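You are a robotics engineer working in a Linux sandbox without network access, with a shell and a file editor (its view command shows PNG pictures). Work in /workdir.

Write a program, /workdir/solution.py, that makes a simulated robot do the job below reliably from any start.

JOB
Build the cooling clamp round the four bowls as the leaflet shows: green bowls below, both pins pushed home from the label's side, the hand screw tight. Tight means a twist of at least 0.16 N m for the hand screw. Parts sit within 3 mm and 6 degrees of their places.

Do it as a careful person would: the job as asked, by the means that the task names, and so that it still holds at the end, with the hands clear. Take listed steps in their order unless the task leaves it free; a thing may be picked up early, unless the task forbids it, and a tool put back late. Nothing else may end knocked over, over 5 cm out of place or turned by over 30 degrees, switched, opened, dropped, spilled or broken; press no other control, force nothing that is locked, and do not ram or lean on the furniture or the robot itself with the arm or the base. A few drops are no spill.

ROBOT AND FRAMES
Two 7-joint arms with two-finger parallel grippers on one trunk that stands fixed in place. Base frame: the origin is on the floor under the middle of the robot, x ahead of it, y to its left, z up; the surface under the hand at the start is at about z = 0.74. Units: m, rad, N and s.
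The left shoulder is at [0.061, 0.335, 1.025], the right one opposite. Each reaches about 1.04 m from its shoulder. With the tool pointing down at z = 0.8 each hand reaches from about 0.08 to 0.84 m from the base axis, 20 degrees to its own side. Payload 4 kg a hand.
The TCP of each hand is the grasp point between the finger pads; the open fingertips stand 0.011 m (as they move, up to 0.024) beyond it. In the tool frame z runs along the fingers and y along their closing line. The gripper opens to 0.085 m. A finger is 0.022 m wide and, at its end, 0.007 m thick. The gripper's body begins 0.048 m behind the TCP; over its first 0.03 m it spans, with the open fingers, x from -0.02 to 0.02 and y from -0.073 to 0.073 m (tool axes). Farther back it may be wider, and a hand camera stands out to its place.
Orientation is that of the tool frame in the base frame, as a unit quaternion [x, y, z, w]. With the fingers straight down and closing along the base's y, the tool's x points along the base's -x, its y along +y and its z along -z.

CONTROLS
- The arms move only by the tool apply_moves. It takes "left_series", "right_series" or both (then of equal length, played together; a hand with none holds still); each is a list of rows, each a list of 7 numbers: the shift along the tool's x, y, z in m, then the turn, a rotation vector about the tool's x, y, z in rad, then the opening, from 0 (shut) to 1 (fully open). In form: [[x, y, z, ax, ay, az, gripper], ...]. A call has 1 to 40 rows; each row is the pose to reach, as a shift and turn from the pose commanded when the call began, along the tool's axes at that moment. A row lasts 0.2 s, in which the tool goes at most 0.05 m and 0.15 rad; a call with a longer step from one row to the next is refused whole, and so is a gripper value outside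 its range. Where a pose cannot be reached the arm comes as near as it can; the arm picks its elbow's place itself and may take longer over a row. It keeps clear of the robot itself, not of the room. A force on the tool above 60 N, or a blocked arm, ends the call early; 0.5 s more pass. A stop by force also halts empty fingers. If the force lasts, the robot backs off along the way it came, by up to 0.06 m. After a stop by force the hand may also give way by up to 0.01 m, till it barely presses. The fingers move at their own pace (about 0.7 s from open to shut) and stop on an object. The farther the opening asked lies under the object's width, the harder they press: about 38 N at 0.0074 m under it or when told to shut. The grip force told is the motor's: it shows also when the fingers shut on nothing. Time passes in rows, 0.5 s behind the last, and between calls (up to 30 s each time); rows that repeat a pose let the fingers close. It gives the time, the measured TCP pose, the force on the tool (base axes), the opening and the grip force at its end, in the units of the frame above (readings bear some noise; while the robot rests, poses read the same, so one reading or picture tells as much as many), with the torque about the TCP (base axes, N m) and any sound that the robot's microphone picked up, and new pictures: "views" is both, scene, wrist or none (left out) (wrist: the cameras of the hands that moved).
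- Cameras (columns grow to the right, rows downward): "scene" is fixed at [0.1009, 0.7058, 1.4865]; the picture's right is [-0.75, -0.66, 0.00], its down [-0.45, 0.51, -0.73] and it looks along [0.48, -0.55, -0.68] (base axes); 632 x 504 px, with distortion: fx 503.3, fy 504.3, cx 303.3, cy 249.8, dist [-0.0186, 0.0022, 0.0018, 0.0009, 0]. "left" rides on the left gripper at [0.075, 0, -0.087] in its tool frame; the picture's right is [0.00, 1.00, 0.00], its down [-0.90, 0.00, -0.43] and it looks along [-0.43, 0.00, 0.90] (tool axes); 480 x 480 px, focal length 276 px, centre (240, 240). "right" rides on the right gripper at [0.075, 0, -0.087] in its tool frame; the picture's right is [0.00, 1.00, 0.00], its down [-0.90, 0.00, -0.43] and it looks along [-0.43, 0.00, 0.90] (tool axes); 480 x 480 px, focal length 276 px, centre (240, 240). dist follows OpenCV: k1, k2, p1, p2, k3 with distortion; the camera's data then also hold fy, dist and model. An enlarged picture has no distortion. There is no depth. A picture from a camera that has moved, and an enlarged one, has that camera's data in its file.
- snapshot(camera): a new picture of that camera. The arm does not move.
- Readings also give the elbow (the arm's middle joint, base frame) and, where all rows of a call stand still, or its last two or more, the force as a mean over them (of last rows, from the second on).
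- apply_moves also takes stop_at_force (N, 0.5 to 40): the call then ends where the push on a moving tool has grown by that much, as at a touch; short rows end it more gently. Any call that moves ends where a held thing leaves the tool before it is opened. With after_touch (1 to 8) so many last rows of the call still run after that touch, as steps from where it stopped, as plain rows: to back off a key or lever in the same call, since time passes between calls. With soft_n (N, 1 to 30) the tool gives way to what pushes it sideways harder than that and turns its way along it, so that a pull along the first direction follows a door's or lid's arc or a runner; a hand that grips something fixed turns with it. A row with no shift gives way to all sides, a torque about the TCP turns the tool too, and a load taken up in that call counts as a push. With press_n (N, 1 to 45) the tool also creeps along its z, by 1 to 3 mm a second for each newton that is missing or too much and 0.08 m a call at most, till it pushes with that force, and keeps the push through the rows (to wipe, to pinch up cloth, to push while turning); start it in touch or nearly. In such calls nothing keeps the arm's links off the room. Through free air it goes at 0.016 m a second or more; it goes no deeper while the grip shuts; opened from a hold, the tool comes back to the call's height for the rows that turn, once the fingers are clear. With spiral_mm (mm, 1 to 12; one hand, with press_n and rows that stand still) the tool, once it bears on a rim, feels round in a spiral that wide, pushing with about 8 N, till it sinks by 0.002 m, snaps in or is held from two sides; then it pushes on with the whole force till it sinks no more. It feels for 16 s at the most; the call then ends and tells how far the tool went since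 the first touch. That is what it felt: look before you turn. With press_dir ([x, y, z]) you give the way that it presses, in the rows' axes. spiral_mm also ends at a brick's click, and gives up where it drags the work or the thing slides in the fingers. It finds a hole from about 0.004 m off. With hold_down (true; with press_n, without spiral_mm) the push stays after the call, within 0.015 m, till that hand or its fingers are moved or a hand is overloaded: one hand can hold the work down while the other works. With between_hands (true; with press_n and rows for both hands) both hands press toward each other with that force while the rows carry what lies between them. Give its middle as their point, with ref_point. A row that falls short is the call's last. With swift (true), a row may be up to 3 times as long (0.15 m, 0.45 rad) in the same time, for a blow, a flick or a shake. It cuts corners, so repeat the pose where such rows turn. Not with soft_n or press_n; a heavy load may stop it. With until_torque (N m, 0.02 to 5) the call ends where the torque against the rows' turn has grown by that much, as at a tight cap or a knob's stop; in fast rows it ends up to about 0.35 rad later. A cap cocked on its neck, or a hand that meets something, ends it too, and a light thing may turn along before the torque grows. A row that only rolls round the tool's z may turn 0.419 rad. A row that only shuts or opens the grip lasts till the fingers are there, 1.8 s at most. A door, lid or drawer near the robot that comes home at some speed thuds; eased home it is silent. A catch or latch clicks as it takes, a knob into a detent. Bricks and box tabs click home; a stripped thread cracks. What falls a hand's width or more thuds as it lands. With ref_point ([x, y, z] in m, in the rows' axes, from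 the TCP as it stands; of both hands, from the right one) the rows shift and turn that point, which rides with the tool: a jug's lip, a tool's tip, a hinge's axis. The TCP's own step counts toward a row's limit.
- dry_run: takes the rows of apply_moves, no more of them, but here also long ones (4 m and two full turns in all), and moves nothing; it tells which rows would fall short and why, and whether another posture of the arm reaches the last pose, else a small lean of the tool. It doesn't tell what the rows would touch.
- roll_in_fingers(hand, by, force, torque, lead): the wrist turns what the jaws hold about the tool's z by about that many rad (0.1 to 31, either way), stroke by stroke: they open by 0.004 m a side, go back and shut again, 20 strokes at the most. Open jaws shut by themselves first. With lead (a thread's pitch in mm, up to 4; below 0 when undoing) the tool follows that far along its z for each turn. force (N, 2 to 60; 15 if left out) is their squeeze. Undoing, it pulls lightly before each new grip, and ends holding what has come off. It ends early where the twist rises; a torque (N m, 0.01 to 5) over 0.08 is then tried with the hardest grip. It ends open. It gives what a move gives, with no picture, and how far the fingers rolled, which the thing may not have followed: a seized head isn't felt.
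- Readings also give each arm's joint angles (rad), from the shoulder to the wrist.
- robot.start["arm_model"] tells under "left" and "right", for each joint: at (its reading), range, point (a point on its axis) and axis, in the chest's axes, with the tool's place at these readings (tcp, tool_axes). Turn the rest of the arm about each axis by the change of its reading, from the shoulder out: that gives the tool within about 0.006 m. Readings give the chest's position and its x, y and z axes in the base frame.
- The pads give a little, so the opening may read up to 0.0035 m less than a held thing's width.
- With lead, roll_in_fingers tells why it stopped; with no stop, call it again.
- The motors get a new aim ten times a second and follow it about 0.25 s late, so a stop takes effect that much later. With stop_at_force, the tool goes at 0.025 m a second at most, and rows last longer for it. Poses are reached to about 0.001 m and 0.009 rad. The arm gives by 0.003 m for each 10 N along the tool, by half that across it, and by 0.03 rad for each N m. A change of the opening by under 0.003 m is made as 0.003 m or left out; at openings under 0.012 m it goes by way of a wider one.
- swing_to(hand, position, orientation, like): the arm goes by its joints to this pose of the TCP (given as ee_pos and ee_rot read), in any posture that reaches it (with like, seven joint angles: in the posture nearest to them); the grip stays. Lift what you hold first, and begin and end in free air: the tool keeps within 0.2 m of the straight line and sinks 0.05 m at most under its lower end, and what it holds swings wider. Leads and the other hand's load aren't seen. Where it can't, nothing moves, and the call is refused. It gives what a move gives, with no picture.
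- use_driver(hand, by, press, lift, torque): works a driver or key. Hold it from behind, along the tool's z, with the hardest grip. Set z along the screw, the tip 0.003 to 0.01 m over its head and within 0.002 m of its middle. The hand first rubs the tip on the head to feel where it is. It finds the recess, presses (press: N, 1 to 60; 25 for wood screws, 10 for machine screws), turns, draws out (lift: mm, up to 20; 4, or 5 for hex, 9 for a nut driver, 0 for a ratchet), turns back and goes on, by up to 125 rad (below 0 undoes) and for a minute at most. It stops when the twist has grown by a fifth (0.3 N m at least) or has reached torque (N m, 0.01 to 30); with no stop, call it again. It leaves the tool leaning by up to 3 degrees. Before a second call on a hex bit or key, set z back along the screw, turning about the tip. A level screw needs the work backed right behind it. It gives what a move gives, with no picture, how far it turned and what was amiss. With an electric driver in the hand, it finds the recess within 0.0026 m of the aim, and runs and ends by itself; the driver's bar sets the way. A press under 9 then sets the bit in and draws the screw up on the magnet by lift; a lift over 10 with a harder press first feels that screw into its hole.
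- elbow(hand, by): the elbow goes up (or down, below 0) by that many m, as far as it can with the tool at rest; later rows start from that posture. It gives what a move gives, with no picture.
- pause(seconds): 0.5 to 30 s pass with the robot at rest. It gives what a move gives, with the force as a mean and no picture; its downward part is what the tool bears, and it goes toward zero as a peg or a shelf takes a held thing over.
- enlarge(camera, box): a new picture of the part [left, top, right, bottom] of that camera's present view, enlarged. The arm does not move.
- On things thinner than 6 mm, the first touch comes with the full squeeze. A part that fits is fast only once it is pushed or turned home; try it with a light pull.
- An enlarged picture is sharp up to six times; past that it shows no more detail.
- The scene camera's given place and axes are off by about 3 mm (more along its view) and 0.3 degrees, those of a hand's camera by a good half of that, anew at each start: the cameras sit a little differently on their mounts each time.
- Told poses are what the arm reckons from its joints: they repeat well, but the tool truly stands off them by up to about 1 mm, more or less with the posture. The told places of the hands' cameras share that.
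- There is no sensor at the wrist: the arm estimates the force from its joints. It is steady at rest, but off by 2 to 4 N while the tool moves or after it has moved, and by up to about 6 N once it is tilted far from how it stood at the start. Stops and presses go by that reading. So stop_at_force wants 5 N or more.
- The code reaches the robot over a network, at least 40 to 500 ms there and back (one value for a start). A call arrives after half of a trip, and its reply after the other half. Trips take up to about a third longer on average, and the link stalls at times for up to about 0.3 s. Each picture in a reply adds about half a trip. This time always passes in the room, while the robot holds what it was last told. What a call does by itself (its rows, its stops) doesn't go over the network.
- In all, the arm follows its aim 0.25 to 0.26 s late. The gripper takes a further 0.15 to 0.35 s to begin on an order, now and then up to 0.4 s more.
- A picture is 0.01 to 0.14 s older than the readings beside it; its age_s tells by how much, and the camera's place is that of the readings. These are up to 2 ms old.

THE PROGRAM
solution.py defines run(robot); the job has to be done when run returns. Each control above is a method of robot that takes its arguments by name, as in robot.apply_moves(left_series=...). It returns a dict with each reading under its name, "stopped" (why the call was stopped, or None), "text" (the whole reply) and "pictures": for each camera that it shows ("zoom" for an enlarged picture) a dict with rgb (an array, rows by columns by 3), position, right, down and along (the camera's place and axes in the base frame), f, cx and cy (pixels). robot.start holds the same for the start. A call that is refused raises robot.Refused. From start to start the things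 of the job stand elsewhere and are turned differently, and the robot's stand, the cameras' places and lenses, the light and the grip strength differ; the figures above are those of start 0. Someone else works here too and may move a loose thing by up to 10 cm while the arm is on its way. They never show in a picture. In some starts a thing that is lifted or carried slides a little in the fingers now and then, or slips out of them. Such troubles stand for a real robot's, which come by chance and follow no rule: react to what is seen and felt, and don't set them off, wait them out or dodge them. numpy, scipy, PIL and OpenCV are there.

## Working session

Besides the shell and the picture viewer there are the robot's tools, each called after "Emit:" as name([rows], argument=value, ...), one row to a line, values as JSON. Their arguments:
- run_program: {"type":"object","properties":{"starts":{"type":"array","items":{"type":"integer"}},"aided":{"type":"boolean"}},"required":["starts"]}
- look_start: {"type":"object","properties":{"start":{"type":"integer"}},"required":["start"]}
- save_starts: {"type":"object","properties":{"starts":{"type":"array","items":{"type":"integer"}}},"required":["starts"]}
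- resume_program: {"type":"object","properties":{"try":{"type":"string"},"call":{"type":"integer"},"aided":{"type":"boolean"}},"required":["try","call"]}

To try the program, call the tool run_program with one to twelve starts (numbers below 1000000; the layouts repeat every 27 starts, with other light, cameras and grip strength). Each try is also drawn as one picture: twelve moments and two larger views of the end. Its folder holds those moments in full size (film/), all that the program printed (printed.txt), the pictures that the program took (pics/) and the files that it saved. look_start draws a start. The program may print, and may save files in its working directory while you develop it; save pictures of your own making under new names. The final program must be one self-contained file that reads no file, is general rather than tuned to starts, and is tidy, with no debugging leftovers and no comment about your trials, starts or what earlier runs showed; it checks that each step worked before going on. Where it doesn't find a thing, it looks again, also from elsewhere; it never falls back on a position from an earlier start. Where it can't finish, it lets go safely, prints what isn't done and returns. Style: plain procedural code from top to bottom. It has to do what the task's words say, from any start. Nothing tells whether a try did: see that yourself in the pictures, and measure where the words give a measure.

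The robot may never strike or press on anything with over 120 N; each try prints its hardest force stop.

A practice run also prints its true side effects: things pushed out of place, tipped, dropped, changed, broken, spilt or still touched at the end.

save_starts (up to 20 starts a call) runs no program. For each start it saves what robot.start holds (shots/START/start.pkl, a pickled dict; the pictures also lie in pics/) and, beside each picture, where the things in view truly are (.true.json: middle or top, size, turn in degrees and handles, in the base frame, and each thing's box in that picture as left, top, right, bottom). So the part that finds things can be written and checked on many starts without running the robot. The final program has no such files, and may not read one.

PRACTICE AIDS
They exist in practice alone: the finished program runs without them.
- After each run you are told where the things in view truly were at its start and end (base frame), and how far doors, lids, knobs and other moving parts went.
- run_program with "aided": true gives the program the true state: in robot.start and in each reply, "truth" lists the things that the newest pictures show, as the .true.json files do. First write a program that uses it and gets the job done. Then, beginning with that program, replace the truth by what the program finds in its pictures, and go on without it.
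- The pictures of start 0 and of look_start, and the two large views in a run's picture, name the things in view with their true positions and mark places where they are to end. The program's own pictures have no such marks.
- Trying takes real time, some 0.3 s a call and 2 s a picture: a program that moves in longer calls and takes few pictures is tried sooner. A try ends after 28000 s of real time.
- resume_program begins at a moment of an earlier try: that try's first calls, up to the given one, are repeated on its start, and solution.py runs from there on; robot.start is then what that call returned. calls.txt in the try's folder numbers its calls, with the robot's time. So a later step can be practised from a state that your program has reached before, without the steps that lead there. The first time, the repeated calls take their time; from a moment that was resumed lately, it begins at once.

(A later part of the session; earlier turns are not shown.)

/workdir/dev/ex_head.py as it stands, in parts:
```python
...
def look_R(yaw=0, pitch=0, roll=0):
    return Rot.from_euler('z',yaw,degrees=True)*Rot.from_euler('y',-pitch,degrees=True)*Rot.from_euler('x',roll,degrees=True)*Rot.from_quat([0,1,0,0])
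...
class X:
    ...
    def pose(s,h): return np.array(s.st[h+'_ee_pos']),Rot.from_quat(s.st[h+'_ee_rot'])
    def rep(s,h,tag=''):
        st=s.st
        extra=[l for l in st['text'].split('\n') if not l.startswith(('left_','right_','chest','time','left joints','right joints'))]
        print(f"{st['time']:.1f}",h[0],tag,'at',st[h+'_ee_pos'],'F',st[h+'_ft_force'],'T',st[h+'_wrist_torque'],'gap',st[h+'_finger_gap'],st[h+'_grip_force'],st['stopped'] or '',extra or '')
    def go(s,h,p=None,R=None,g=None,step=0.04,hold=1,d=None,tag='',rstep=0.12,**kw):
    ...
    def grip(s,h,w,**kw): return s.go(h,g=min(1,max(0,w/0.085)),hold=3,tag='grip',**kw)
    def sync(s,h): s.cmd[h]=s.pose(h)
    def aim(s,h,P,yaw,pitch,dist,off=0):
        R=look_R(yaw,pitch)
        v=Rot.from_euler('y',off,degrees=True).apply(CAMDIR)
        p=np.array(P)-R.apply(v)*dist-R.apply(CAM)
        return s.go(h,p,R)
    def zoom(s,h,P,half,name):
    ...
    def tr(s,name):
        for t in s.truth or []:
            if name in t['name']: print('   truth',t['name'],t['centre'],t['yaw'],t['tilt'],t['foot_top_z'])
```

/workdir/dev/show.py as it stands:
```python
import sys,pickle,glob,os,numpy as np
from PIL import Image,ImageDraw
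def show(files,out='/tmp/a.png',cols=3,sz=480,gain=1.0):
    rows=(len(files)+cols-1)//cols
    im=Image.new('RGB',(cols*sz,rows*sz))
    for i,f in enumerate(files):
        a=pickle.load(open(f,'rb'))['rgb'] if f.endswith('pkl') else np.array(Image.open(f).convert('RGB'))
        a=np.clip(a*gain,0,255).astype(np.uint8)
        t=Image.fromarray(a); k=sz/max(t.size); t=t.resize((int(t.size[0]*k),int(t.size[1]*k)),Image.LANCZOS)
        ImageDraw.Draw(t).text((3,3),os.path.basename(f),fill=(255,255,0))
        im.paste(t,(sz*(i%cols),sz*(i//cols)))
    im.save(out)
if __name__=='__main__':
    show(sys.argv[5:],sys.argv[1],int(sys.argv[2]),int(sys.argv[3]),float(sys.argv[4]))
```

```bash
cd /workdir/runs/008_start0; cat printed.txt | sed -e 's/ T \[[^]]*\]//' | cut -c1-260;  python3 ../../dev/show.py /tmp/a.png 3 400 1.2 0*.pkl; tail -5 calls.txt
```

```text
276.0 l  err [ 0.4  0.  -0.4] [0. 0. 0.] at [0.4516, 0.0132, 1.0392] F [1.3, -1.6, -0.2] gap 0.0216 0.1  
279.5 l  err [-0.1 -0.2 -0.3] [-5. -4.  1.] at [0.6199, 0.2998, 0.9997] F [1.3, -1.7, -0.4] gap 0.0255 0.0  
282.6 l  err [ 0.1  0.1 -1.2] [1. 2. 2.] at [0.4723, 0.5343, 0.9316] F [0.2, 0.0, -1.9] gap 0.0255 0.0  
284.3 l  err [ 0.4 -0.9  0.2] [-4. -6. -6.] at [0.4726, 0.5333, 0.813] F [1.1, -0.2, -2.1] gap 0.0255 0.1  
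286.4 l  err [ 0.2 -1.4  0.3] [-4. -6. -6.] at [0.4826, 0.5049, 0.7863] F [1.4, 1.1, -2.0] gap 0.0255 0.1  
288.7 l grip err [ 0.3 -1.1  0.8] [-6. -7. -8.] at [0.4827, 0.5052, 0.7868] F [2.5, 0.2, -0.4] gap 0.0073 37.7  
290.8 l  err [ 0.3 -0.8  0.9] [-4. -4. -6.] at [0.4827, 0.5055, 0.8269] F [2.7, -1.0, -1.0] gap 0.0073 37.6  
292.7 l  err [-0.6  0.1  1.1] [-4. -4. -6.] at [0.4818, 0.5064, 0.9471] F [1.0, -1.2, -0.5] gap 0.0067 37.3  
   truth green foil bowl [0.548, 0.03, 0.783] -124.0 0 [0.766, 0.8]
   truth green foil bowl [0.548, 0.03, 0.779] 60.0 0 [0.762, 0.796]
   truth gold foil bowl [0.549, 0.03, 0.789] -82.0 0 [0.771, 0.806]
   truth gold foil bowl [0.505, 0.448, 0.924] 124.0 3 [0.904, 0.945]
in hand [-0.0022 -0.0245  0.0623] 3 [-1.112, 0.757, -0.44, 1.508, 2.655, -1.318, 0.606]
295.9 l  err [-0.3 -0.8  1.3] [-1. -9. -4.] at [0.6197, 0.2992, 0.9613] F [2.3, -0.9, 0.4] gap 0.0067 37.1  
299.7 l  err [-1.7  0.1  1.3] [-4. -2. -4.] at [0.482, 0.0171, 0.9548] F [3.4, -1.8, -1.6] gap 0.0067 36.7  
302.4 l  err [-1.3 -0.3  1.2] [-4. -2. -4.] at [0.4824, 0.0167, 0.8527] F [0.9, -2.9, -1.2] gap 0.0067 37.4  
304.4 l  err [-0.8 -0.4  1.6] [-3. -2. -7.] at [0.4829, 0.0166, 0.8361] F [3.2, -0.2, -2.6] gap 0.0067 37.3  
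306.5 l grip err [-0.7 -0.4  1.8] [-3.  0. -5.] at [0.483, 0.0166, 0.8363] F [3.3, -0.2, -2.6] gap 0.0221 0.1  
309.3 l  err [-0.6 -0.1  1.3] [-3.  0. -5.] at [0.4486, 0.0108, 0.8558] F [2.0, -1.0, -0.8] gap 0.0221 0.1  
   truth green foil bowl [0.549, 0.03, 0.783] -124.0 0 [0.766, 0.8]
   truth green foil bowl [0.548, 0.03, 0.779] 60.0 0 [0.762, 0.796]
   truth gold foil bowl [0.548, 0.03, 0.789] -83.0 1 [0.77, 0.807]
   truth gold foil bowl [0.546, 0.029, 0.796] -156.0 6 [0.772, 0.82]
311.8 l  err [-1.4  0.2  1.8] [-3. -3. -3.] at [0.4478, 0.0111, 0.9963] F [1.4, -2.0, 0.0] gap 0.0221 0.1  
316.1 l  err [-1.4 -0.5  1.2] [-6. -2. -2.] at [0.4986, 0.3495, 1.0512] F [0.9, 0.4, -1.0] gap 0.0851 0.1  
318.6 r  err [ 0.  -0.6 -0.8] [ 0.  8. -4.] at [0.625, -0.2206, 0.9072] F [-2.9, 2.2, -1.9] gap 0.0683 0.1  
320.9 r  err [ 0.1 -0.2  0.2] [-2. -2. -4.] at [0.6251, -0.2202, 0.8062] F [-1.3, 0.7, 0.3] gap 0.0683 0.1  
323.2 r grip err [0.7 0.3 2.1] [ 0. -4. -4.] at [0.6257, -0.2197, 0.8081] F [0.8, 1.5, 1.0] gap 0.0361 37.6  
325.0 r  err [-0.2 -0.6  0.3] [ 0. -2. -4.] at [0.6248, -0.2206, 0.9463] F [-2.1, 1.0, -2.4] gap 0.0361 37.8  
   truth wooden former [0.625, -0.221, 0.918] -90.0 0 [0.89, 0.946]
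328.3 r  err [-0.6  0.2 -0.6] [ 0. -2. -4.] at [0.5444, 0.0302, 0.9494] F [-0.4, -0.3, -1.3] gap 0.0361 37.4  
330.1 r  err [ 0.4  0.2 -0.7] [ 0. -2. -4.] at [0.5454, 0.0302, 0.8593] F [-0.5, 1.3, -0.8] gap 0.0356 38.2  
   truth wooden former [0.545, 0.03, 0.83] -82.0 1 [0.801, 0.859]
333.5 r  err [ 1.   0.2 26.9] [ 2. -4. -4.] at [0.546, 0.0302, 0.8369] F [-0.1, 1.6, 0.2] gap 0.0356 37.9 stopped in row 10 (right hand): the force on the tool changed by as much as was asked; the commanded pose now lies on the row's line, as far along as the 
   truth wooden former [0.546, 0.029, 0.808] -82.0 0 [0.779, 0.836]
   truth green foil bowl [0.547, 0.03, 0.782] -124.0 0 [0.765, 0.8]
   truth green foil bowl [0.548, 0.03, 0.779] 60.0 0 [0.761, 0.796]
   truth gold foil bowl [0.547, 0.03, 0.787] -83.0 0 [0.77, 0.805]
   truth gold foil bowl [0.548, 0.03, 0.793] -155.0 0 [0.775, 0.81]
336.2 r grip err [-0.8 -0.3 -1.4] [0. 2. 0.] at [0.5452, 0.0299, 0.8355] F [1.5, 2.2, -0.7] gap 0.0605 0.0  
338.1 r  err [-0.5  0.  -0.9] [0. 2. 0.] at [0.5455, 0.0302, 0.956] F [-2.6, -0.4, -1.3] gap 0.0605 0.1  
   truth wooden former [0.546, 0.029, 0.808] -82.0 0 [0.78, 0.837]
   truth green foil bowl [0.547, 0.03, 0.783] -123.0 0 [0.766, 0.8]
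   truth green foil bowl [0.548, 0.03, 0.779] 60.0 0 [0.762, 0.796]
   truth gold foil bowl [0.547, 0.03, 0.788] -83.0 0 [0.771, 0.805]
   truth gold foil bowl [0.548, 0.03, 0.793] -155.0 0 [0.776, 0.811]
341.5 r  err [-90.9   0.2   3.9] [  73. -233.  870.] at [0.6191, 0.0302, 0.9499] F [-1.0, 1.8, -2.2] gap 0.0605 0.0  ['right hand out of reach, approached as far as the arm can: row 7 (row 7: joint 4 at its end (1 is at the shoulder); short by 0.009 m and 0.08
344.9 r  err [-1.  -0.3  1.6] [-4.  8. -2.] at [0.499, -0.3003, 1.0016] F [0.2, 1.9, -0.8] gap 0.0851 0.1  
144 336.2 s apply_moves
145 338.1 s apply_moves
146 338.5 s enlarge
147 341.5 s apply_moves
148 344.9 s apply_moves
```

View /tmp/a.png

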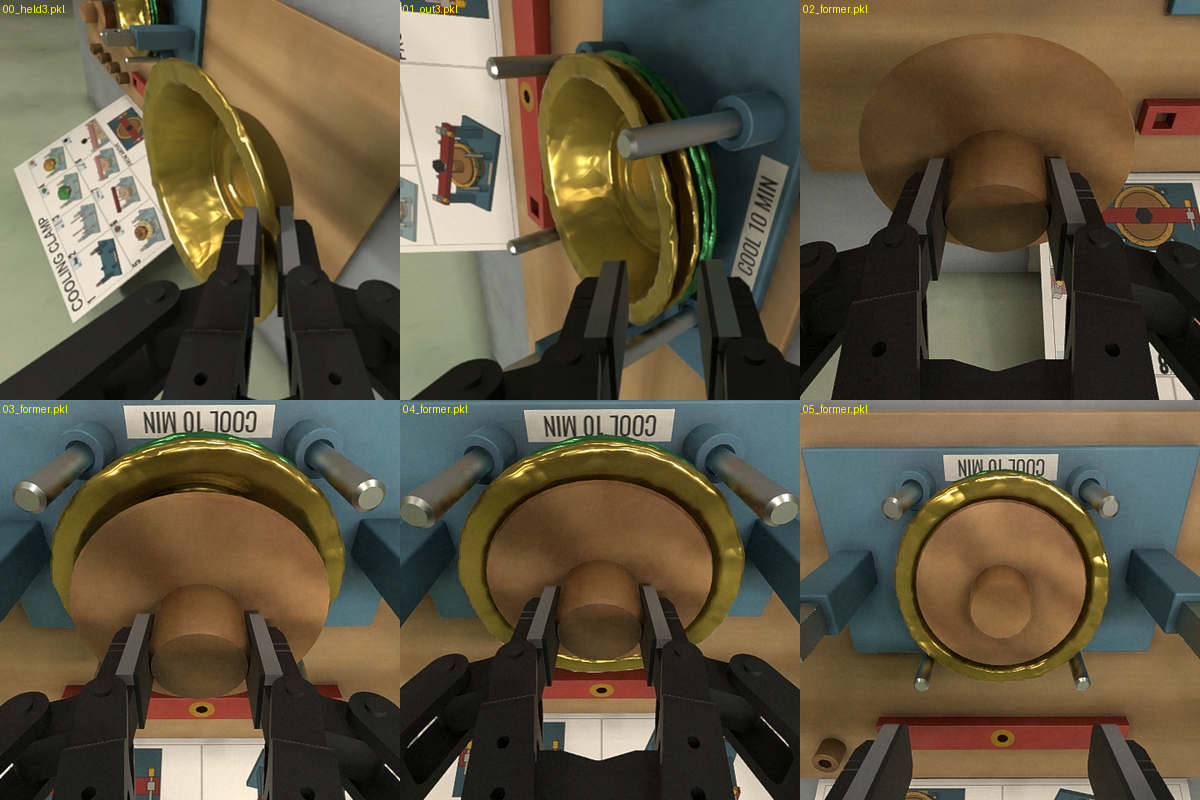

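```bash
cd /workdir; cat dev/ex_head.py - > solution.py <<'E'
def run(robot):
    x=X(robot); h='left'; y0=0.03
    C=np.array([0.545,y0,0])
    Y=np.array([0.71,y0,0.752]);R=look_R(90,-25); z=R.apply([0,0,1])
    p=Y+[0,0,0.0065]-z*0.021
    x.go(h,[0.6,0.2,1.0],R,g=0.65,hold=3);x.sync(h)
    x.go(h,p+[-0.02,0,0.15],hold=3);x.sync(h)
    x.go(h,p+[0,0,0.05],R,hold=2)
    x.zoom(h,Y,0.13,'pre')
    x.go(h,p,R,step=0.01,hold=2)
    x.grip(h,0);print(x.st['left_joint angles'])
    x.go(h,d=[0,0,0.05],step=0.01)
    x.go(h,d=[-0.03,0,0.1])
    x.zoom(h,x.pose(h)[0]+[0,-0.03,-0.02],0.13,'held');x.tr('yoke')
    p=p+[-0.165,0,0.878-0.752]
    x.go(h,p+[0,0,0.02],hold=2)
    x.go(h,p+[0,0,0.004],hold=3)
    x.zoom(h,C+[0,-0.1025,0.885],0.02,'above');x.tr('yoke')
    x.go(h,d=[0,0,-0.045],step=0.003,stop_at_force=8,hold=0)
    x.zoom(h,C+[0,-0.1025,0.87],0.03,'down');x.tr('yoke')
    if x.pose(h)[0][2]>p[2]-0.02:
        x.go(h,press_n=10,press_dir=[0,0,-1],hold=8,tag='press',spiral_mm=3)
        x.zoom(h,C+[0,-0.1025,0.87],0.03,'down');x.tr('yoke')
        x.go(h,d=[0,0,-0.045],step=0.003,stop_at_force=8,hold=0)
    x.grip(h,0.05)
    x.go(h,d=[0,0,0.12],hold=3);x.sync(h)
    x.zoom(h,C+[0,0,0.86],0.13,'done');x.tr('yoke')
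    x.go(h,[0.5,0.35,1.05],look_R(0,0),g=1)
    h='right'
    x.aim(h,C+[0,-0.1025,0.86],0,35,0.2,10)
    x.zoom(h,C+[0,-0.1025,0.86],0.03,'hole')
    x.go(h,[0.5,-0.3,1.0],look_R(0,0),g=1)
E
```

```text
(no output)
```

Emit:
resume_program(try="008_start0", call=148, aided=true)

```text
start 0: the program ran to its end; ended at 387 s after 21 calls; force stops 0; side effects: none; picture: runs/009_start0/film.png
truly, at the start (base frame, m): guide rod middle [0.735, -0.145, 0.789], turned -90.0 degrees; guide rod middle [0.735, -0.2, 0.789], turned -90.0 degrees; guide rod middle [0.735, -0.255, 0.789], turned -90.0 degrees; guide rod middle [0.735, -0.31, 0.789], turned -90.0 degrees; green foil bowl middle [0.733, 0.433, 0.769], turned -118.0 degrees; green foil bowl middle [0.486, 0.25, 0.769], turned 102.0 degrees; gold foil bowl middle [0.702, 0.247, 0.769], turned -90.0 degrees; gold foil bowl middle [0.504, 0.447, 0.769], turned 123.0 degrees; wooden former middle [0.625, -0.22, 0.78], turned -90.0 degrees; yoke bar middle [0.71, 0.03, 0.759], turned -90.0 degrees; locking pin middle [0.519, -0.155, 0.767], turned -90.0 degrees; locking pin middle [0.519, -0.22, 0.767], turned -90.0 degrees; hand screw middle [0.505, -0.3, 0.777], turned 90.0 degrees; clamp base middle [0.545, 0.03, 0.815], turned -90.0 degrees; clamp parts board middle [0.62, 0.03, 0.759], turned -90.0 degrees
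truly, at the end (base frame, m): guide rod middle [0.596, 0.081, 0.799], turned -89.0 degrees; guide rod middle [0.596, -0.021, 0.799], turned -90.0 degrees; guide rod middle [0.493, 0.081, 0.799], turned -90.0 degrees; guide rod middle [0.494, -0.022, 0.799], turned -89.0 degrees; green foil bowl middle [0.548, 0.03, 0.783], turned -123.0 degrees; green foil bowl middle [0.548, 0.03, 0.779], turned 60.0 degrees; gold foil bowl middle [0.548, 0.03, 0.788], turned -84.0 degrees; gold foil bowl middle [0.548, 0.03, 0.793], turned -157.0 degrees; wooden former middle [0.546, 0.029, 0.808], turned -90.0 degrees; yoke bar middle [0.545, 0.029, 0.851], turned -90.0 degrees; locking pin middle [0.519, -0.155, 0.767], turned -90.0 degrees; locking pin middle [0.519, -0.22, 0.767], turned -90.0 degrees; hand screw middle [0.505, -0.3, 0.777], turned 90.0 degrees; clamp base middle [0.545, 0.03, 0.815], turned -90.0 degrees; clamp parts board middle [0.62, 0.03, 0.759], turned -90.0 degrees
.0, 1.8, -0.2] T [-0.23, 0.2, -0.23] gap 0.0552 0.1  
351.6 l  err [ 0.2  0.1 -0.7] [0. 0. 0.] at [0.6902, 0.039, 0.9268] F [1.3, 0.2, -1.2] T [-0.11, 0.22, -0.13] gap 0.0552 0.2  
353.6 l  err [ 0.3  0.7 -0.7] [4. 0. 7.] at [0.7103, 0.0396, 0.8268] F [2.2, 1.1, -0.9] T [-0.24, 0.29, -0.05] gap 0.0552 0.0  
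356.7 l  err [0.3 1.  0.3] [ 5. -0.  6.] at [0.7103, 0.0399, 0.7778] F [3.0, 0.6, -1.7] T [-0.25, 0.52, -0.12] gap 0.0552 0.0  
359.0 l grip err [0.4 1.  0.6] [ 5. -0.  6.] at [0.7104, 0.0399, 0.7781] F [3.4, 0.7, -1.6] T [-0.27, 0.54, -0.03] gap 0.0319 38.1  
[-0.068, 1.386, -1.148, 0.831, 0.782, 1.138, 0.991]
361.4 l  err [-0.1  0.2  0.1] [ 7. -0.  6.] at [0.7099, 0.0391, 0.8276] F [2.3, -0.4, -4.9] T [0.02, 0.28, -0.21] gap 0.0319 37.5  
363.1 l  err [ 0.1  0.5 -0.3] [6. 1. 6.] at [0.6801, 0.0394, 0.9272] F [1.2, 0.0, -4.2] T [-0.14, 0.2, -0.01] gap 0.0319 37.9  
   truth yoke bar [0.68, 0.03, 0.908] -90.0 0 [0.901, 0.915]
365.8 l  err [ 0.  -0.6 -0.2] [ 7. -0.  6.] at [0.545, 0.0383, 0.9233] F [1.3, 0.7, -3.8] T [-0.09, 0.26, -0.08] gap 0.0319 38.1  
367.5 l  err [ 0.6  0.2 -0.1] [ 7. -0.  6.] at [0.5456, 0.0391, 0.9074] F [1.8, -0.4, -5.2] T [-0.11, 0.26, -0.18] gap 0.0319 37.9  
   truth yoke bar [0.545, 0.03, 0.888] -90.0 0 [0.881, 0.896]
372.1 l  err [ 0.3 -0.6  7.4] [6. 1. 6.] at [0.5453, 0.0383, 0.8699] F [3.0, 0.0, -2.5] T [0.05, 0.57, -0.16] gap 0.0319 38.2 stopped in row 16 (left hand): the force on the tool changed by as much as was asked; the commanded pose now lies on the row's line, as far along as the tool got ["stopped in row 16 (left hand): the force on the tool changed by as much as was asked; the commanded pose now lies on the row's line, as far along as the tool got"]
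   truth yoke bar [0.545, 0.029, 0.851] -90.0 0 [0.844, 0.858]
374.8 l grip err [0.  0.  0.2] [ 1. -1.  0.] at [0.5453, 0.0383, 0.8701] F [0.1, 0.0, 0.0] T [-0.12, 0.16, 0.07] gap 0.0496 0.0  
377.1 l  err [-0.4  0.2  0.5] [-2. -1.  2.] at [0.5449, 0.0385, 0.9904] F [1.3, -0.6, -0.7] T [0.03, 0.09, -0.07] gap 0.0496 0.0  
   truth yoke bar [0.545, 0.029, 0.851] -90.0 0 [0.844, 0.858]
381.6 l  err [ 1.2  0.8 -1.2] [-4.  6. -6.] at [0.5012, 0.3508, 1.0488] F [2.0, -0.7, -0.9] T [0.11, 0.18, -0.07] gap 0.0851 0.1  
384.1 r  err [0.2 0.8 0.4] [ 1. -0. -2.] at [0.5023, -0.0717, 0.9595] F [-2.4, 1.8, -0.7] T [-0.27, -0.56, -0.18] gap 0.0848 0.0  
387.2 r  err [0.  0.4 0.2] [ 6. -2.  0.] at [0.5, -0.2996, 1.0002] F [-2.3, -0.2, -2.9] T [0.13, -0.14, -0.02] gap 0.0848 0.1
```

```bash
cd /workdir/runs/009_start0; python3 ../../dev/show.py /tmp/a.png 3 400 1.2 0*.pkl; tail -2 calls.txt
```

```text
168 384.5 s enlarge
169 387.2 s apply_moves
```

View /tmp/a.png

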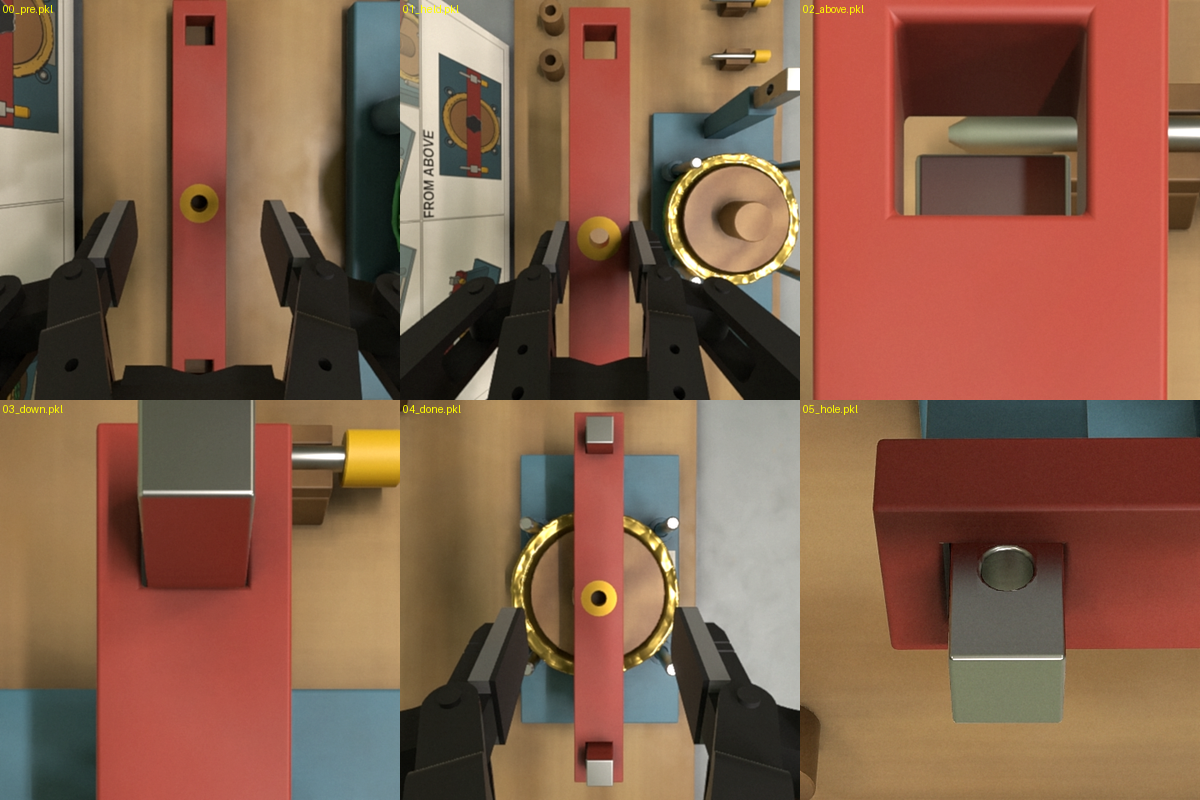

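```bash
cd /workdir; cat dev/ex_head.py - > solution.py <<'E'
def run(robot):
    x=X(robot); h='right'; y0=0.03
    C=np.array([0.545,y0,0])
    R=look_R(0,25); z=R.apply([0,0,1])
    for i,(yp,side) in enumerate([(y0-0.185,1),(y0-0.25,-1)]):
        H=np.array([0.503,yp,0.767])
        off=np.array([-0.0115,0,-0.0067])-z*0.0233
        x.go(h,H+off+[0,0,0.15],R,g=0.4,hold=3);x.sync(h)
        x.go(h,H+off+[0,0,0.04],R,hold=2)
        x.go(h,H+off,R,step=0.01,hold=2)
        x.grip(h,0)
        x.go(h,d=[0,0,0.03],step=0.01)
        x.go(h,d=[-0.03,0,0.13])
        x.zoom(h,x.pose(h)[0]+[0.04,0,-0.015],0.05,'held');x.tr('pin')
        T=np.array([0.537-0.05-0.003,y0+side*0.1025,0.8625])
        x.go(h,T+off+[-0.01,0,0.05],hold=2)
        x.go(h,T+off,hold=3,step=0.02)
        x.zoom(h,T+[0.05,0,0],0.02,'before');x.tr('pin')
        x.go(h,d=[0.05,0,0],step=0.003,stop_at_force=8,hold=0)
        x.zoom(h,T+[0.05,0,0],0.03,'in');x.tr('pin')
        x.go(h,d=[0.03,0,0],step=0.002,stop_at_force=25,hold=0)
        x.zoom(h,T+[0.05,0,0],0.04,'in');x.tr('pin')
        x.go(h,d=[-0.001,0,0],step=0.0005,hold=3,tag='pull')
        x.grip(h,0.03)
        x.go(h,d=[-0.02,0,0.08],hold=3);x.sync(h)
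        x.zoom(h,T+[0.05,0,0],0.05,'out');x.tr('pin');x.tr('yoke')
    R=look_R(0,0)
    S=np.array([0.505,y0-0.33,0.784+0.021])
    x.go(h,S+[0,0,0.15],R,g=0.7,hold=3);x.sync(h)
    x.go(h,S+[0,0,0.04],R,hold=2)
    x.go(h,S,R,step=0.01,hold=2)
    x.grip(h,0)
    x.go(h,d=[0,0,0.04],step=0.01)
    x.go(h,d=[0,0,0.11])
    x.zoom(h,x.pose(h)[0]+[0,0,-0.025],0.04,'held');x.tr('screw')
    x.go(h,C+[0,0,0.95],hold=2)
    x.go(h,C+[0,0,0.858+0.049+0.004],hold=3)
    x.zoom(h,C+[0,0,0.865],0.03,'above');x.tr('screw')
    x.go(h,d=[0,0,-0.03],step=0.002,stop_at_force=6,hold=0)
    x.zoom(h,C+[0,0,0.865],0.03,'on');x.tr('screw')
    x.st=robot.roll_in_fingers(hand=h,by=6.28,force=15,lead=2.0);x.rep(h,'roll');x.sync(h)
    x.zoom(h,C+[0,0,0.865],0.03,'rolled');x.tr('screw');print([t for t in x.truth if 'screw' in t['name']])
E
```

```text
(no output)
```

Emit:
resume_program(try="009_start0", call=169, aided=true)

```text
start 0: the program ran to its end; ended at 507 s after 50 calls; force stops 0; side effects: clamp yoke is still touched; picture: runs/010_start0/film.png
truly, at the start (base frame, m): guide rod middle [0.735, -0.145, 0.789], turned -90.0 degrees; guide rod middle [0.735, -0.2, 0.789], turned -90.0 degrees; guide rod middle [0.735, -0.255, 0.789], turned -90.0 degrees; guide rod middle [0.735, -0.31, 0.789], turned -90.0 degrees; green foil bowl middle [0.733, 0.433, 0.769], turned -118.0 degrees; green foil bowl middle [0.486, 0.25, 0.769], turned 102.0 degrees; gold foil bowl middle [0.702, 0.247, 0.769], turned -90.0 degrees; gold foil bowl middle [0.504, 0.447, 0.769], turned 123.0 degrees; wooden former middle [0.625, -0.22, 0.78], turned -90.0 degrees; yoke bar middle [0.71, 0.03, 0.759], turned -90.0 degrees; locking pin middle [0.519, -0.155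, 0.767], turned -90.0 degrees; locking pin middle [0.519, -0.22, 0.767], turned -90.0 degrees; hand screw middle [0.505, -0.3, 0.777], turned 90.0 degrees; clamp base middle [0.545, 0.03, 0.815], turned -90.0 degrees; clamp parts board middle [0.62, 0.03, 0.759], turned -90.0 degrees
truly, at the end (base frame, m): guide rod middle [0.62, 0.083, 0.799], turned -87.0 degrees; guide rod middle [0.624, -0.02, 0.799], turned -89.0 degrees; guide rod middle [0.517, 0.08, 0.799], turned -88.0 degrees; guide rod middle [0.521, -0.023, 0.799], turned -88.0 degrees; green foil bowl middle [0.574, 0.03, 0.783], turned -121.0 degrees; green foil bowl middle [0.574, 0.03, 0.779], turned 62.0 degrees; gold foil bowl middle [0.574, 0.03, 0.788], turned -83.0 degrees; gold foil bowl middle [0.575, 0.03, 0.793], turned -155.0 degrees; wooden former middle [0.571, 0.029, 0.808], turned -88.0 degrees; yoke bar middle [0.57, 0.03, 0.851], turned -88.0 degrees; locking pin middle [0.489, -0.154, 0.764], turned -96.0 degrees; locking pin middle [0.496, -0.1, 0.764], turned -43.0 degrees; hand screw middle [0.435, 0.031, 0.766], turned 69.0 degrees; clamp base middle [0.571, 0.03, 0.815], turned -88.0 degrees; clamp parts board middle [0.62, 0.03, 0.759], turned -90.0 degrees; cooling clamp leaflet middle [0.89, 0.03, 0.873], turned -90.0 degrees
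] F [-2.1, 2.2, -0.3] T [-0.43, -0.29, -0.1] gap 0.0297 0.1  
456.1 r  err [ 0.3 -0.4  0. ] [0. 0. 0.] at [0.4769, -0.0727, 0.9574] F [-2.4, 1.4, -1.5] T [-0.32, -0.41, -0.05] gap 0.0297 0.1  
   truth locking pin [0.489, -0.154, 0.764] -96.0 24 [0.75, 0.778]
   truth locking pin [0.496, -0.1, 0.764] -43.0 151 [0.746, 0.781]
   truth yoke bar [0.571, 0.029, 0.851] -88.0 0 [0.844, 0.858]
459.4 r  err [-0.3 -0.3 -0. ] [ 0. -2.  4.] at [0.5047, -0.3003, 0.955] F [-0.4, 1.0, -1.5] T [-0.07, -0.1, -0.12] gap 0.0596 0.0  
461.3 r  err [ 0.   0.3 -0.4] [ 0.  2. -6.] at [0.505, -0.2997, 0.8446] F [-2.0, -0.3, -0.7] T [0.15, -0.36, -0.11] gap 0.0596 0.1  
463.6 r  err [-0.5  0.3  0. ] [ 0.  2. -6.] at [0.5045, -0.2997, 0.805] F [-1.7, 0.8, -1.6] T [-0.16, -0.17, -0.09] gap 0.0596 0.0  
465.8 r grip err [-0.4  0.2  0.3] [ 0.  2. -6.] at [0.5046, -0.2998, 0.8053] F [-1.5, 0.9, -1.1] T [-0.22, -0.14, -0.1] gap 0.04 38.2  
467.9 r  err [0.  0.  0.2] [ 0.  2. -6.] at [0.505, -0.3, 0.8452] F [-1.4, 0.1, -1.1] T [0.08, -0.03, -0.14] gap 0.04 37.6  
469.6 r  err [-0.1  0.7  0.3] [ 0.  2. -6.] at [0.5049, -0.2993, 0.9553] F [-0.1, 0.7, -0.1] T [0.01, 0.11, -0.01] gap 0.0395 38.9  
   truth hand screw [0.506, -0.3, 0.927] 97.0 1 [0.905, 0.949]
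473.2 r  err [1.1 0.4 0.3] [ 0.  2. -6.] at [0.5461, 0.0304, 0.9503] F [-0.6, 0.1, -2.5] T [0.06, -0.06, -0.04] gap 0.0395 37.7  
474.9 r  err [ 1.5  0.  -0.3] [ 0.  2. -6.] at [0.5465, 0.03, 0.9107] F [-1.8, -0.6, -1.1] T [-0.05, -0.13, -0.07] gap 0.0395 37.7  
   truth hand screw [0.547, 0.03, 0.883] 97.0 1 [0.861, 0.904]
480.1 r  err [1.5 0.8 4. ] [ 0.  4. -6.] at [0.5465, 0.0308, 0.885] F [-0.4, -1.0, 0.3] T [0.05, -0.07, -0.01] gap 0.0395 37.8 stopped in row 16 (right hand): the force on the tool changed by as much as was asked; the commanded pose now lies on the row's line, as far along as the tool got ["stopped in row 16 (right hand): the force on the tool changed by as much as was asked; the commanded pose now lies on the row's line, as far along as the tool got"]
   truth hand screw [0.547, 0.03, 0.857] 97.0 1 [0.835, 0.879]
506.6 r roll at [0.5459, 0.0288, 0.8823] F [-1.7, 0.7, -1.6] T [-0.17, -0.15, -0.03] gap 0.0 29.8 the grip shut on nothing ['fingers rolled: 5.411', 'strokes: 2', 'stopped: the grip shut on nothing']
   truth hand screw [0.435, 0.031, 0.766] 69.0 156 [0.736, 0.796]
[{'name': 'hand screw', 'centre': [0.435, 0.031, 0.766], 'size': [0.04, 0.04, 0.042], 'yaw': 69.0, 'tilt': 156, 'foot_top_z': [0.736, 0.796]}]
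```

```bash
cd /workdir/runs/010_start0; cat printed.txt | sed -e 's/ T \[[^]]*\]//' -e 's/stopped in row \([0-9]*\)[^[]*\[.*/STOP\1/'| cut -c1-300 | head -48; python3 ../../dev/show.py /tmp/a.png 5 380 1.3 0*.pkl 1*.pkl; tail -4 calls.txt
```

```text
389.8 r  err [-0.1  0.  -1. ] [-7.  3. -4.] at [0.4816, -0.155, 0.9304] F [-0.9, 2.2, -1.0] gap 0.0336 0.0  
391.8 r  err [-0.2  0.1 -0.4] [-1. -3.  6.] at [0.4815, -0.1549, 0.821] F [-1.4, 1.8, -0.6] gap 0.0336 0.0  
394.1 r  err [-0.2  0.1 -0. ] [-1. -3.  6.] at [0.4815, -0.1549, 0.7814] F [-1.6, 2.8, 0.9] gap 0.0336 0.0  
396.5 r grip err [0.  0.1 0.2] [-1. -3.  6.] at [0.4817, -0.1549, 0.7816] F [-2.0, 1.1, 0.0] gap 0.0129 37.5  
398.4 r  err [-0.2  0.7 -0. ] [-1. -3.  6.] at [0.4815, -0.1543, 0.8114] F [-1.4, 1.6, -2.6] gap 0.0129 37.7  
400.1 r  err [  3.8  -0.5 -15. ] [-3. -3.  3.] at [0.4555, -0.1555, 0.9264] F [-3.3, 3.5, 0.0] gap 0.0 30.5 STOP4
   truth locking pin [0.489, -0.154, 0.764] -96.0 24 [0.75, 0.778]
   truth locking pin [0.519, -0.22, 0.767] -90.0 0 [0.761, 0.773]
403.5 r  err [-0.7 -0.4 -0.5] [2. 0. 2.] at [0.452, 0.1321, 0.9264] F [0.1, 1.1, 1.6] gap 0.0 30.6  
405.6 r  err [-0.6 -0.2  0.5] [2. 0. 2.] at [0.4621, 0.1323, 0.8774] F [-1.2, 2.0, 0.7] gap 0.0 30.7  
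   truth locking pin [0.489, -0.154, 0.764] -96.0 24 [0.75, 0.778]
   truth locking pin [0.519, -0.22, 0.767] -90.0 0 [0.761, 0.773]
410.5 r  err [-0.4  0.2  0.3] [2. 2. 2.] at [0.5123, 0.1327, 0.8772] F [-2.2, 2.4, 1.9] gap 0.0 29.2  
   truth locking pin [0.489, -0.154, 0.764] -96.0 24 [0.75, 0.778]
   truth locking pin [0.519, -0.22, 0.767] -90.0 0 [0.761, 0.773]
415.2 r  err [-8.1  5.3  2.1] [ 8.  6. 12.] at [0.5346, 0.1378, 0.879] F [-11.2, 5.0, 3.5] gap 0.0 27.7  
   truth locking pin [0.489, -0.154, 0.764] -96.0 24 [0.75, 0.778]
   truth locking pin [0.519, -0.22, 0.767] -90.0 0 [0.761, 0.773]
418.0 r pull err [-6.8  5.3  2.1] [ 6.  6. 10.] at [0.5349, 0.1378, 0.879] F [-10.5, 4.4, 3.7] gap 0.0 28.0  
420.5 r grip err [-6.9  5.3  2.3] [ 6.  6. 10.] at [0.5348, 0.1378, 0.8792] F [-1.8, 1.6, 0.9] gap 0.03 0.0  
422.5 r  err [-0.1  0.3 -0. ] [-0.  2. -0.] at [0.5216, 0.1328, 0.9569] F [-1.0, 0.9, -0.1] gap 0.03 0.0  
   truth locking pin [0.489, -0.154, 0.764] -96.0 24 [0.75, 0.778]
   truth locking pin [0.519, -0.22, 0.767] -90.0 0 [0.761, 0.773]
   truth yoke bar [0.556, 0.032, 0.851] -94.0 0 [0.844, 0.858]
426.3 r  err [-0.1 -0.3 -0.7] [ 0. -3. -2.] at [0.4816, -0.2203, 0.9307] F [-2.6, 2.9, -1.3] gap 0.0339 0.1  
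428.6 r  err [-0.5  0.2  0.1] [ 0. -3.  0.] at [0.4812, -0.2198, 0.8215] F [-1.6, 1.6, -1.3] gap 0.0339 0.1  
430.9 r  err [-0.1 -0.3  0.7] [ 0. -3. -2.] at [0.4816, -0.2203, 0.7821] F [-1.3, 3.1, 0.5] gap 0.0339 0.1  
433.2 r grip err [0.1 0.  0.9] [ 0. -3. -2.] at [0.4818, -0.22, 0.7823] F [-1.5, 1.8, 1.0] gap 0.0129 37.5  
435.1 r  err [0.1 0.4 0.8] [ 2. -3. -2.] at [0.4818, -0.2196, 0.8122] F [-0.8, 2.7, -1.5] gap 0.0129 38.2  
437.4 r  err [ 0.3 -0.2  1. ] [ 0. -3.  0.] at [0.452, -0.2202, 0.9424] F [-1.4, 1.0, -1.3] gap 0.0129 38.1  
   truth locking pin [0.489, -0.154, 0.764] -96.0 24 [0.75, 0.778]
   truth locking pin [0.49, -0.221, 0.927] -89.0 0 [0.92, 0.933]
440.0 r  err [-0.8  0.   0.4] [ 0. -3.  0.] at [0.4519, -0.0725, 0.9273] F [-0.9, 2.5, 0.3] gap 0.0129 37.4  
442.1 r  err [-0.4  0.4  0.7] [ 2. -3. -2.] at [0.4623, -0.0721, 0.8776] F [-1.0, 3.1, 0.5] gap 0.0129 37.7  
   truth locking pin [0.489, -0.154, 0.764] -96.0 24 [0.75, 0.778]
   truth locking pin [0.5, -0.073, 0.862] -90.0 0 [0.856, 0.869]
444.6 r  err [-45.1   0.2   0.5] [-0. -1.  2.] at [0.4676, -0.0723, 0.8774] F [-1.7, 1.7, -1.1] gap 0.0129 37.8 STOP5
   truth locking pin [0.489, -0.154, 0.764] -96.0 24 [0.75, 0.778]
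   truth locking pin [0.506, -0.073, 0.862] -90.0 1 [0.855, 0.869]
449.3 r  err [-3.3 -1.  -0.3] [-1.  6. -6.] at [0.4943, -0.0733, 0.8771] F [-9.4, 0.8, -1.2] gap 0.0129 38.2  
   truth locking pin [0.489, -0.154, 0.764] -96.0 24 [0.75, 0.778]
   truth locking pin [0.532, -0.074, 0.862] -91.0 1 [0.855, 0.869]
451.9 r pull err [ 0.8 -0.2  0.4] [0. 0. 0.] at [0.4974, -0.0725, 0.8778] F [-2.4, 1.5, -1.4] gap 0.0129 37.4  
454.0 r grip err [ 0.3 -0.4  0.2] [0. 0. 0.] at [0.4969, -0.0727, 0.8776] F [-2.1, 2.2, -0.3] gap 0.0297 0.1  
456.1 r  err [ 0.3 -0.4  0. ] [0. 0. 0.] at [0.4769, -0.0727, 0.9574] F [-2.4, 1.4, -1.5] gap 0.0297 0.1  
   truth locking pin [0.489, -0.154, 0.764] -96.0 24 [0.75, 0.778]
   truth locking pin [0.496, -0.1, 0.764] -43.0 151 [0.746, 0.781]
   truth yoke bar [0.571, 0.029, 0.851] -88.0 0 [0.844, 0.858]
216 480.1 s apply_moves
217 480.4 s enlarge
218 506.6 s roll_in_fingers
219 507.0 s enlarge
```

View /tmp/a.png

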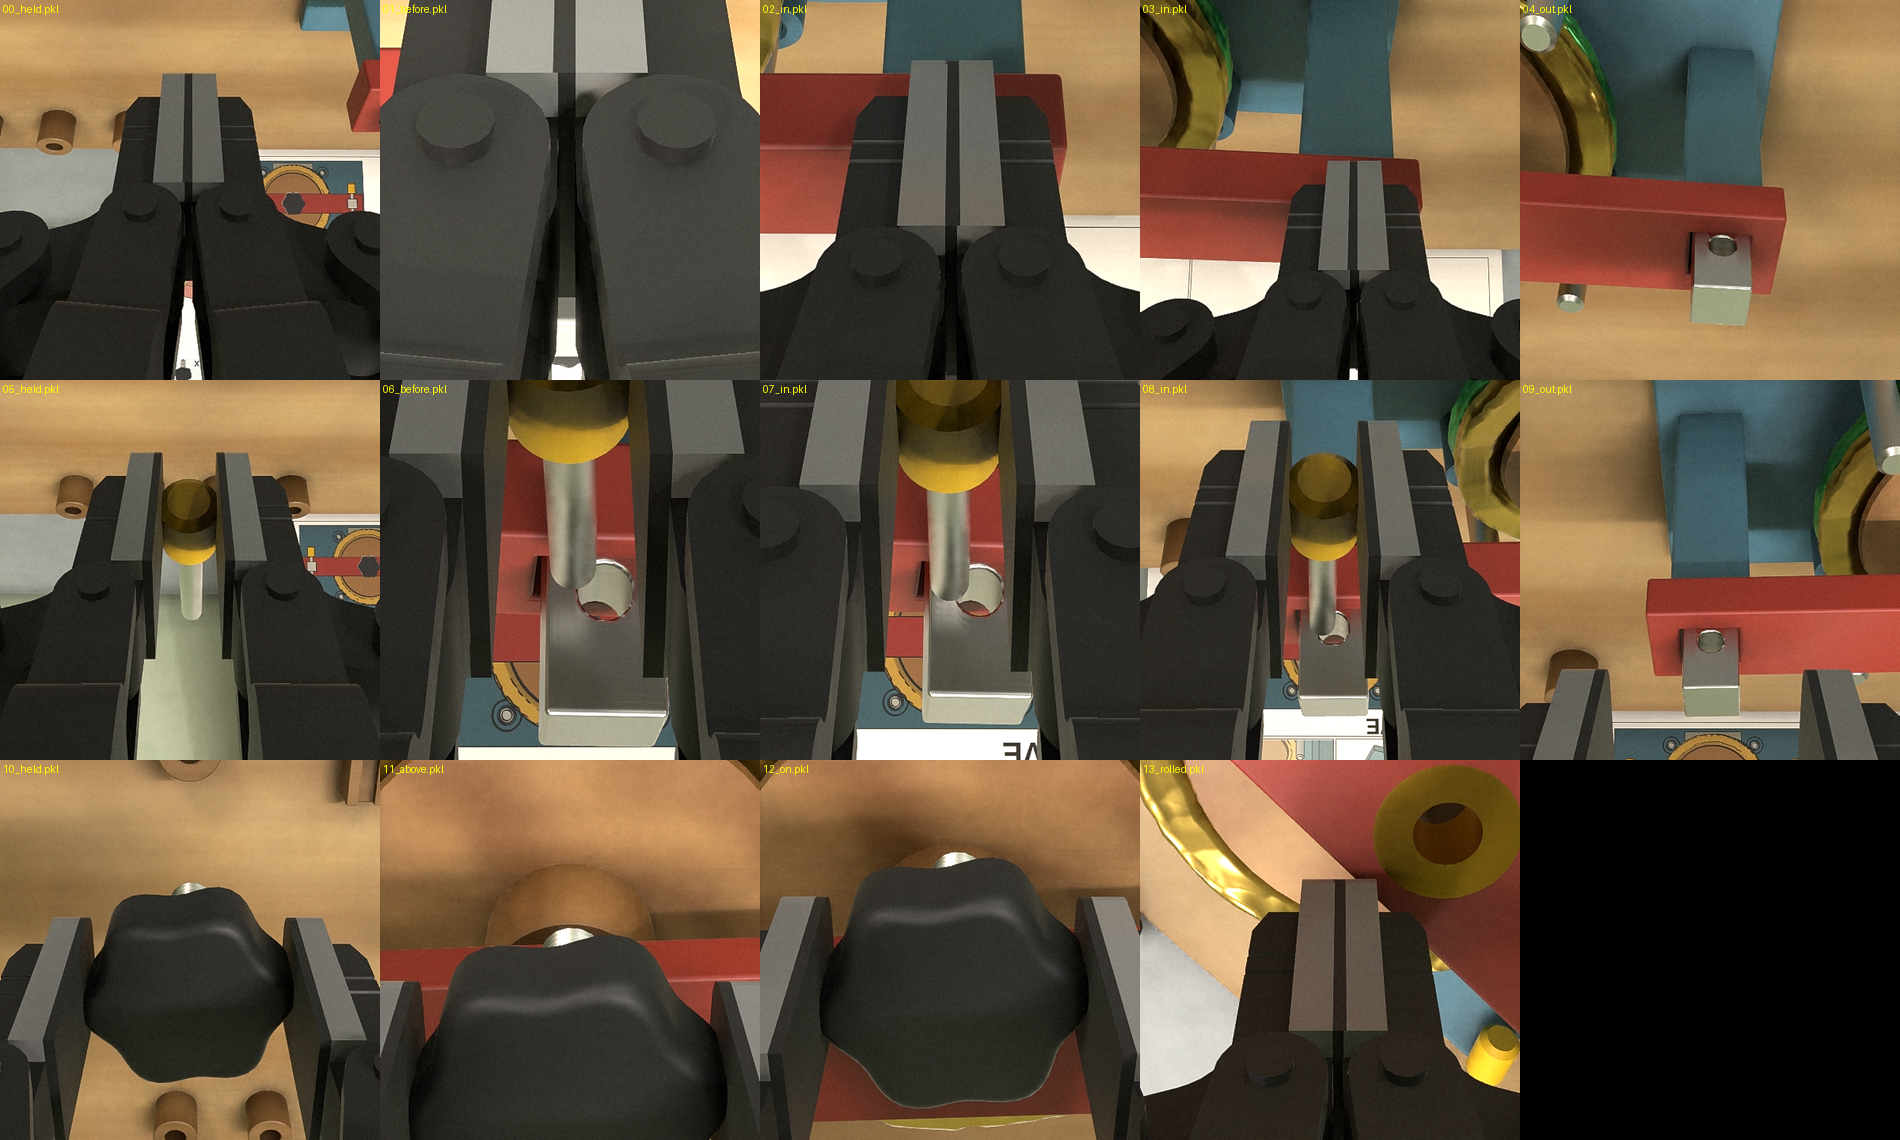

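```bash
cd /workdir; cat dev/ex_head.py - > solution.py <<'E'
def run(robot):
    x=X(robot); h='right'; y0=0.03
    C=np.array([0.545,y0,0])
    R=look_R(0,25); z=R.apply([0,0,1])
    for i,(yp,side) in enumerate([(y0-0.25,-1),(y0-0.185,1)]):
        H=np.array([0.503,yp,0.767])
        off=np.array([-0.0115,0,-0.0067])-z*0.0233
        x.go(h,H+off+[0,0,0.15],R,g=0.4,hold=3);x.sync(h)
        x.go(h,H+off+[0,0,0.04],R,hold=2)
        x.go(h,H+off,R,step=0.01,hold=2)
        x.grip(h,0)
        x.go(h,d=[0,0,0.02],step=0.005)
        x.go(h,d=[-0.04,0,0.08],step=0.01)
        x.zoom(h,x.pose(h)[0]+[0.04,0,-0.015],0.05,'held');x.tr('pin')
        if x.st[h+'_finger_gap']<0.005: continue
        T=np.array([0.537-0.05-0.003,y0+side*0.1025,0.8625])
        x.go(h,T+off+[-0.02,0,0.0],hold=2)
        x.go(h,T+off,hold=3,step=0.02)
        x.zoom(h,T+[0.05,0,0],0.02,'before');x.tr('pin')
        for k in range(3):
            x.go(h,T+off+[0.05,0,0],step=0.003,stop_at_force=6+3*k,hold=0)
            x.zoom(h,T+[0.05,0,0],0.03,'in');x.tr('pin');x.tr('base')
        x.go(h,d=[-0.001,0,0],step=0.0005,hold=3,tag='pull')
        x.grip(h,0.03)
        x.go(h,d=[-0.02,0,0.08],hold=3);x.sync(h)
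        x.zoom(h,T+[0.05,0,0],0.05,'out');x.tr('pin');x.tr('yoke')
E
```

```text
(no output)
```

Emit:
resume_program(try="009_start0", call=169, aided=true)

```text
start 0: the program ran to its end; ended at 455 s after 40 calls; force stops 0; side effects: none; picture: runs/011_start0/film.png
truly, at the start (base frame, m): guide rod middle [0.735, -0.145, 0.789], turned -90.0 degrees; guide rod middle [0.735, -0.2, 0.789], turned -90.0 degrees; guide rod middle [0.735, -0.255, 0.789], turned -90.0 degrees; guide rod middle [0.735, -0.31, 0.789], turned -90.0 degrees; green foil bowl middle [0.733, 0.433, 0.769], turned -118.0 degrees; green foil bowl middle [0.486, 0.25, 0.769], turned 102.0 degrees; gold foil bowl middle [0.702, 0.247, 0.769], turned -90.0 degrees; gold foil bowl middle [0.504, 0.447, 0.769], turned 123.0 degrees; wooden former middle [0.625, -0.22, 0.78], turned -90.0 degrees; yoke bar middle [0.71, 0.03, 0.759], turned -90.0 degrees; locking pin middle [0.519, -0.155, 0.767], turned -90.0 degrees; locking pin middle [0.519, -0.22, 0.767], turned -90.0 degrees; hand screw middle [0.505, -0.3, 0.777], turned 90.0 degrees; clamp base middle [0.545, 0.03, 0.815], turned -90.0 degrees; clamp parts board middle [0.62, 0.03, 0.759], turned -90.0 degrees
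truly, at the end (base frame, m): guide rod middle [0.596, 0.081, 0.799], turned -89.0 degrees; guide rod middle [0.597, -0.021, 0.799], turned -90.0 degrees; guide rod middle [0.494, 0.081, 0.799], turned -90.0 degrees; guide rod middle [0.494, -0.022, 0.799], turned -89.0 degrees; green foil bowl middle [0.549, 0.03, 0.783], turned -123.0 degrees; green foil bowl middle [0.549, 0.03, 0.779], turned 60.0 degrees; gold foil bowl middle [0.549, 0.03, 0.788], turned -84.0 degrees; gold foil bowl middle [0.549, 0.03, 0.793], turned -157.0 degrees; wooden former middle [0.547, 0.029, 0.808], turned -90.0 degrees; yoke bar middle [0.546, 0.029, 0.851], turned -90.0 degrees; locking pin middle [0.51, 0.132, 0.861], turned -90.0 degrees; locking pin middle [0.514, -0.061, 0.861], turned -114.0 degrees; clamp base middle [0.545, 0.03, 0.815], turned -90.0 degrees; clamp parts board middle [0.62, 0.03, 0.759], turned -90.0 degrees
1, 3.4, -1.9] T [-0.23, -0.37, -0.06] gap 0.0129 37.6 stopped in row 5 (right hand): the force on the tool changed by as much as was asked; the commanded pose now lies on the row's line, as far along as the tool got ["stopped in row 5 (right hand): the force on the tool changed by as much as was asked; the commanded pose now lies on the row's line, as far along as the tool got"]
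   truth locking pin [0.507, 0.132, 0.861] -90.0 1 [0.854, 0.868]
   truth locking pin [0.514, -0.061, 0.861] -114.0 3 [0.853, 0.869]
   truth clamp base [0.545, 0.03, 0.815] -90.0 0 [0.752, 0.878]
444.8 r  err [-42.2   0.2  -1.8] [-4.  4.  1.] at [0.4705, 0.1327, 0.8751] F [0.8, 3.2, -2.1] T [-0.14, -0.3, -0.08] gap 0.0129 37.4 stopped in row 4 (right hand): the force on the tool changed by as much as was asked; the commanded pose now lies on the row's line, as far along as the tool got ["stopped in row 4 (right hand): the force on the tool changed by as much as was asked; the commanded pose now lies on the row's line, as far along as the tool got"]
   truth locking pin [0.509, 0.132, 0.861] -90.0 1 [0.854, 0.868]
   truth locking pin [0.514, -0.061, 0.861] -114.0 3 [0.853, 0.869]
   truth clamp base [0.545, 0.03, 0.815] -90.0 0 [0.752, 0.878]
447.2 r  err [-41.2   0.6  -2. ] [-0.  6. -0.] at [0.4715, 0.1331, 0.8749] F [-0.4, 4.4, -0.9] T [-0.28, -0.45, -0.1] gap 0.0129 37.7 stopped in row 5 (right hand): the force on the tool changed by as much as was asked; the commanded pose now lies on the row's line, as far along as the tool got ["stopped in row 5 (right hand): the force on the tool changed by as much as was asked; the commanded pose now lies on the row's line, as far along as the tool got"]
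   truth locking pin [0.51, 0.132, 0.861] -90.0 2 [0.854, 0.868]
   truth locking pin [0.514, -0.061, 0.861] -114.0 2 [0.854, 0.869]
   truth clamp base [0.545, 0.03, 0.815] -90.0 0 [0.752, 0.878]
449.9 r pull err [ 0.9 -0.5 -0.4] [ 4. -8.  3.] at [0.4714, 0.1326, 0.8745] F [0.6, 4.0, -0.5] T [-0.16, -0.24, -0.01] gap 0.0129 37.4  
452.0 r grip err [-1.  -0.8  0.5] [ 3. -8. -5.] at [0.4695, 0.1323, 0.8754] F [-0.8, 1.4, -2.2] T [-0.12, -0.39, -0.13] gap 0.0305 0.0  
454.0 r  err [-1.4 -1.3  0.1] [ 3. -8. -5.] at [0.4491, 0.1318, 0.955] F [-2.4, 0.7, -1.0] T [-0.09, -0.48, -0.07] gap 0.0305 0.1  
   truth locking pin [0.51, 0.132, 0.861] -90.0 2 [0.854, 0.868]
   truth locking pin [0.514, -0.061, 0.861] -114.0 2 [0.854, 0.869]
   truth yoke bar [0.546, 0.029, 0.851] -90.0 0 [0.844, 0.858]
```

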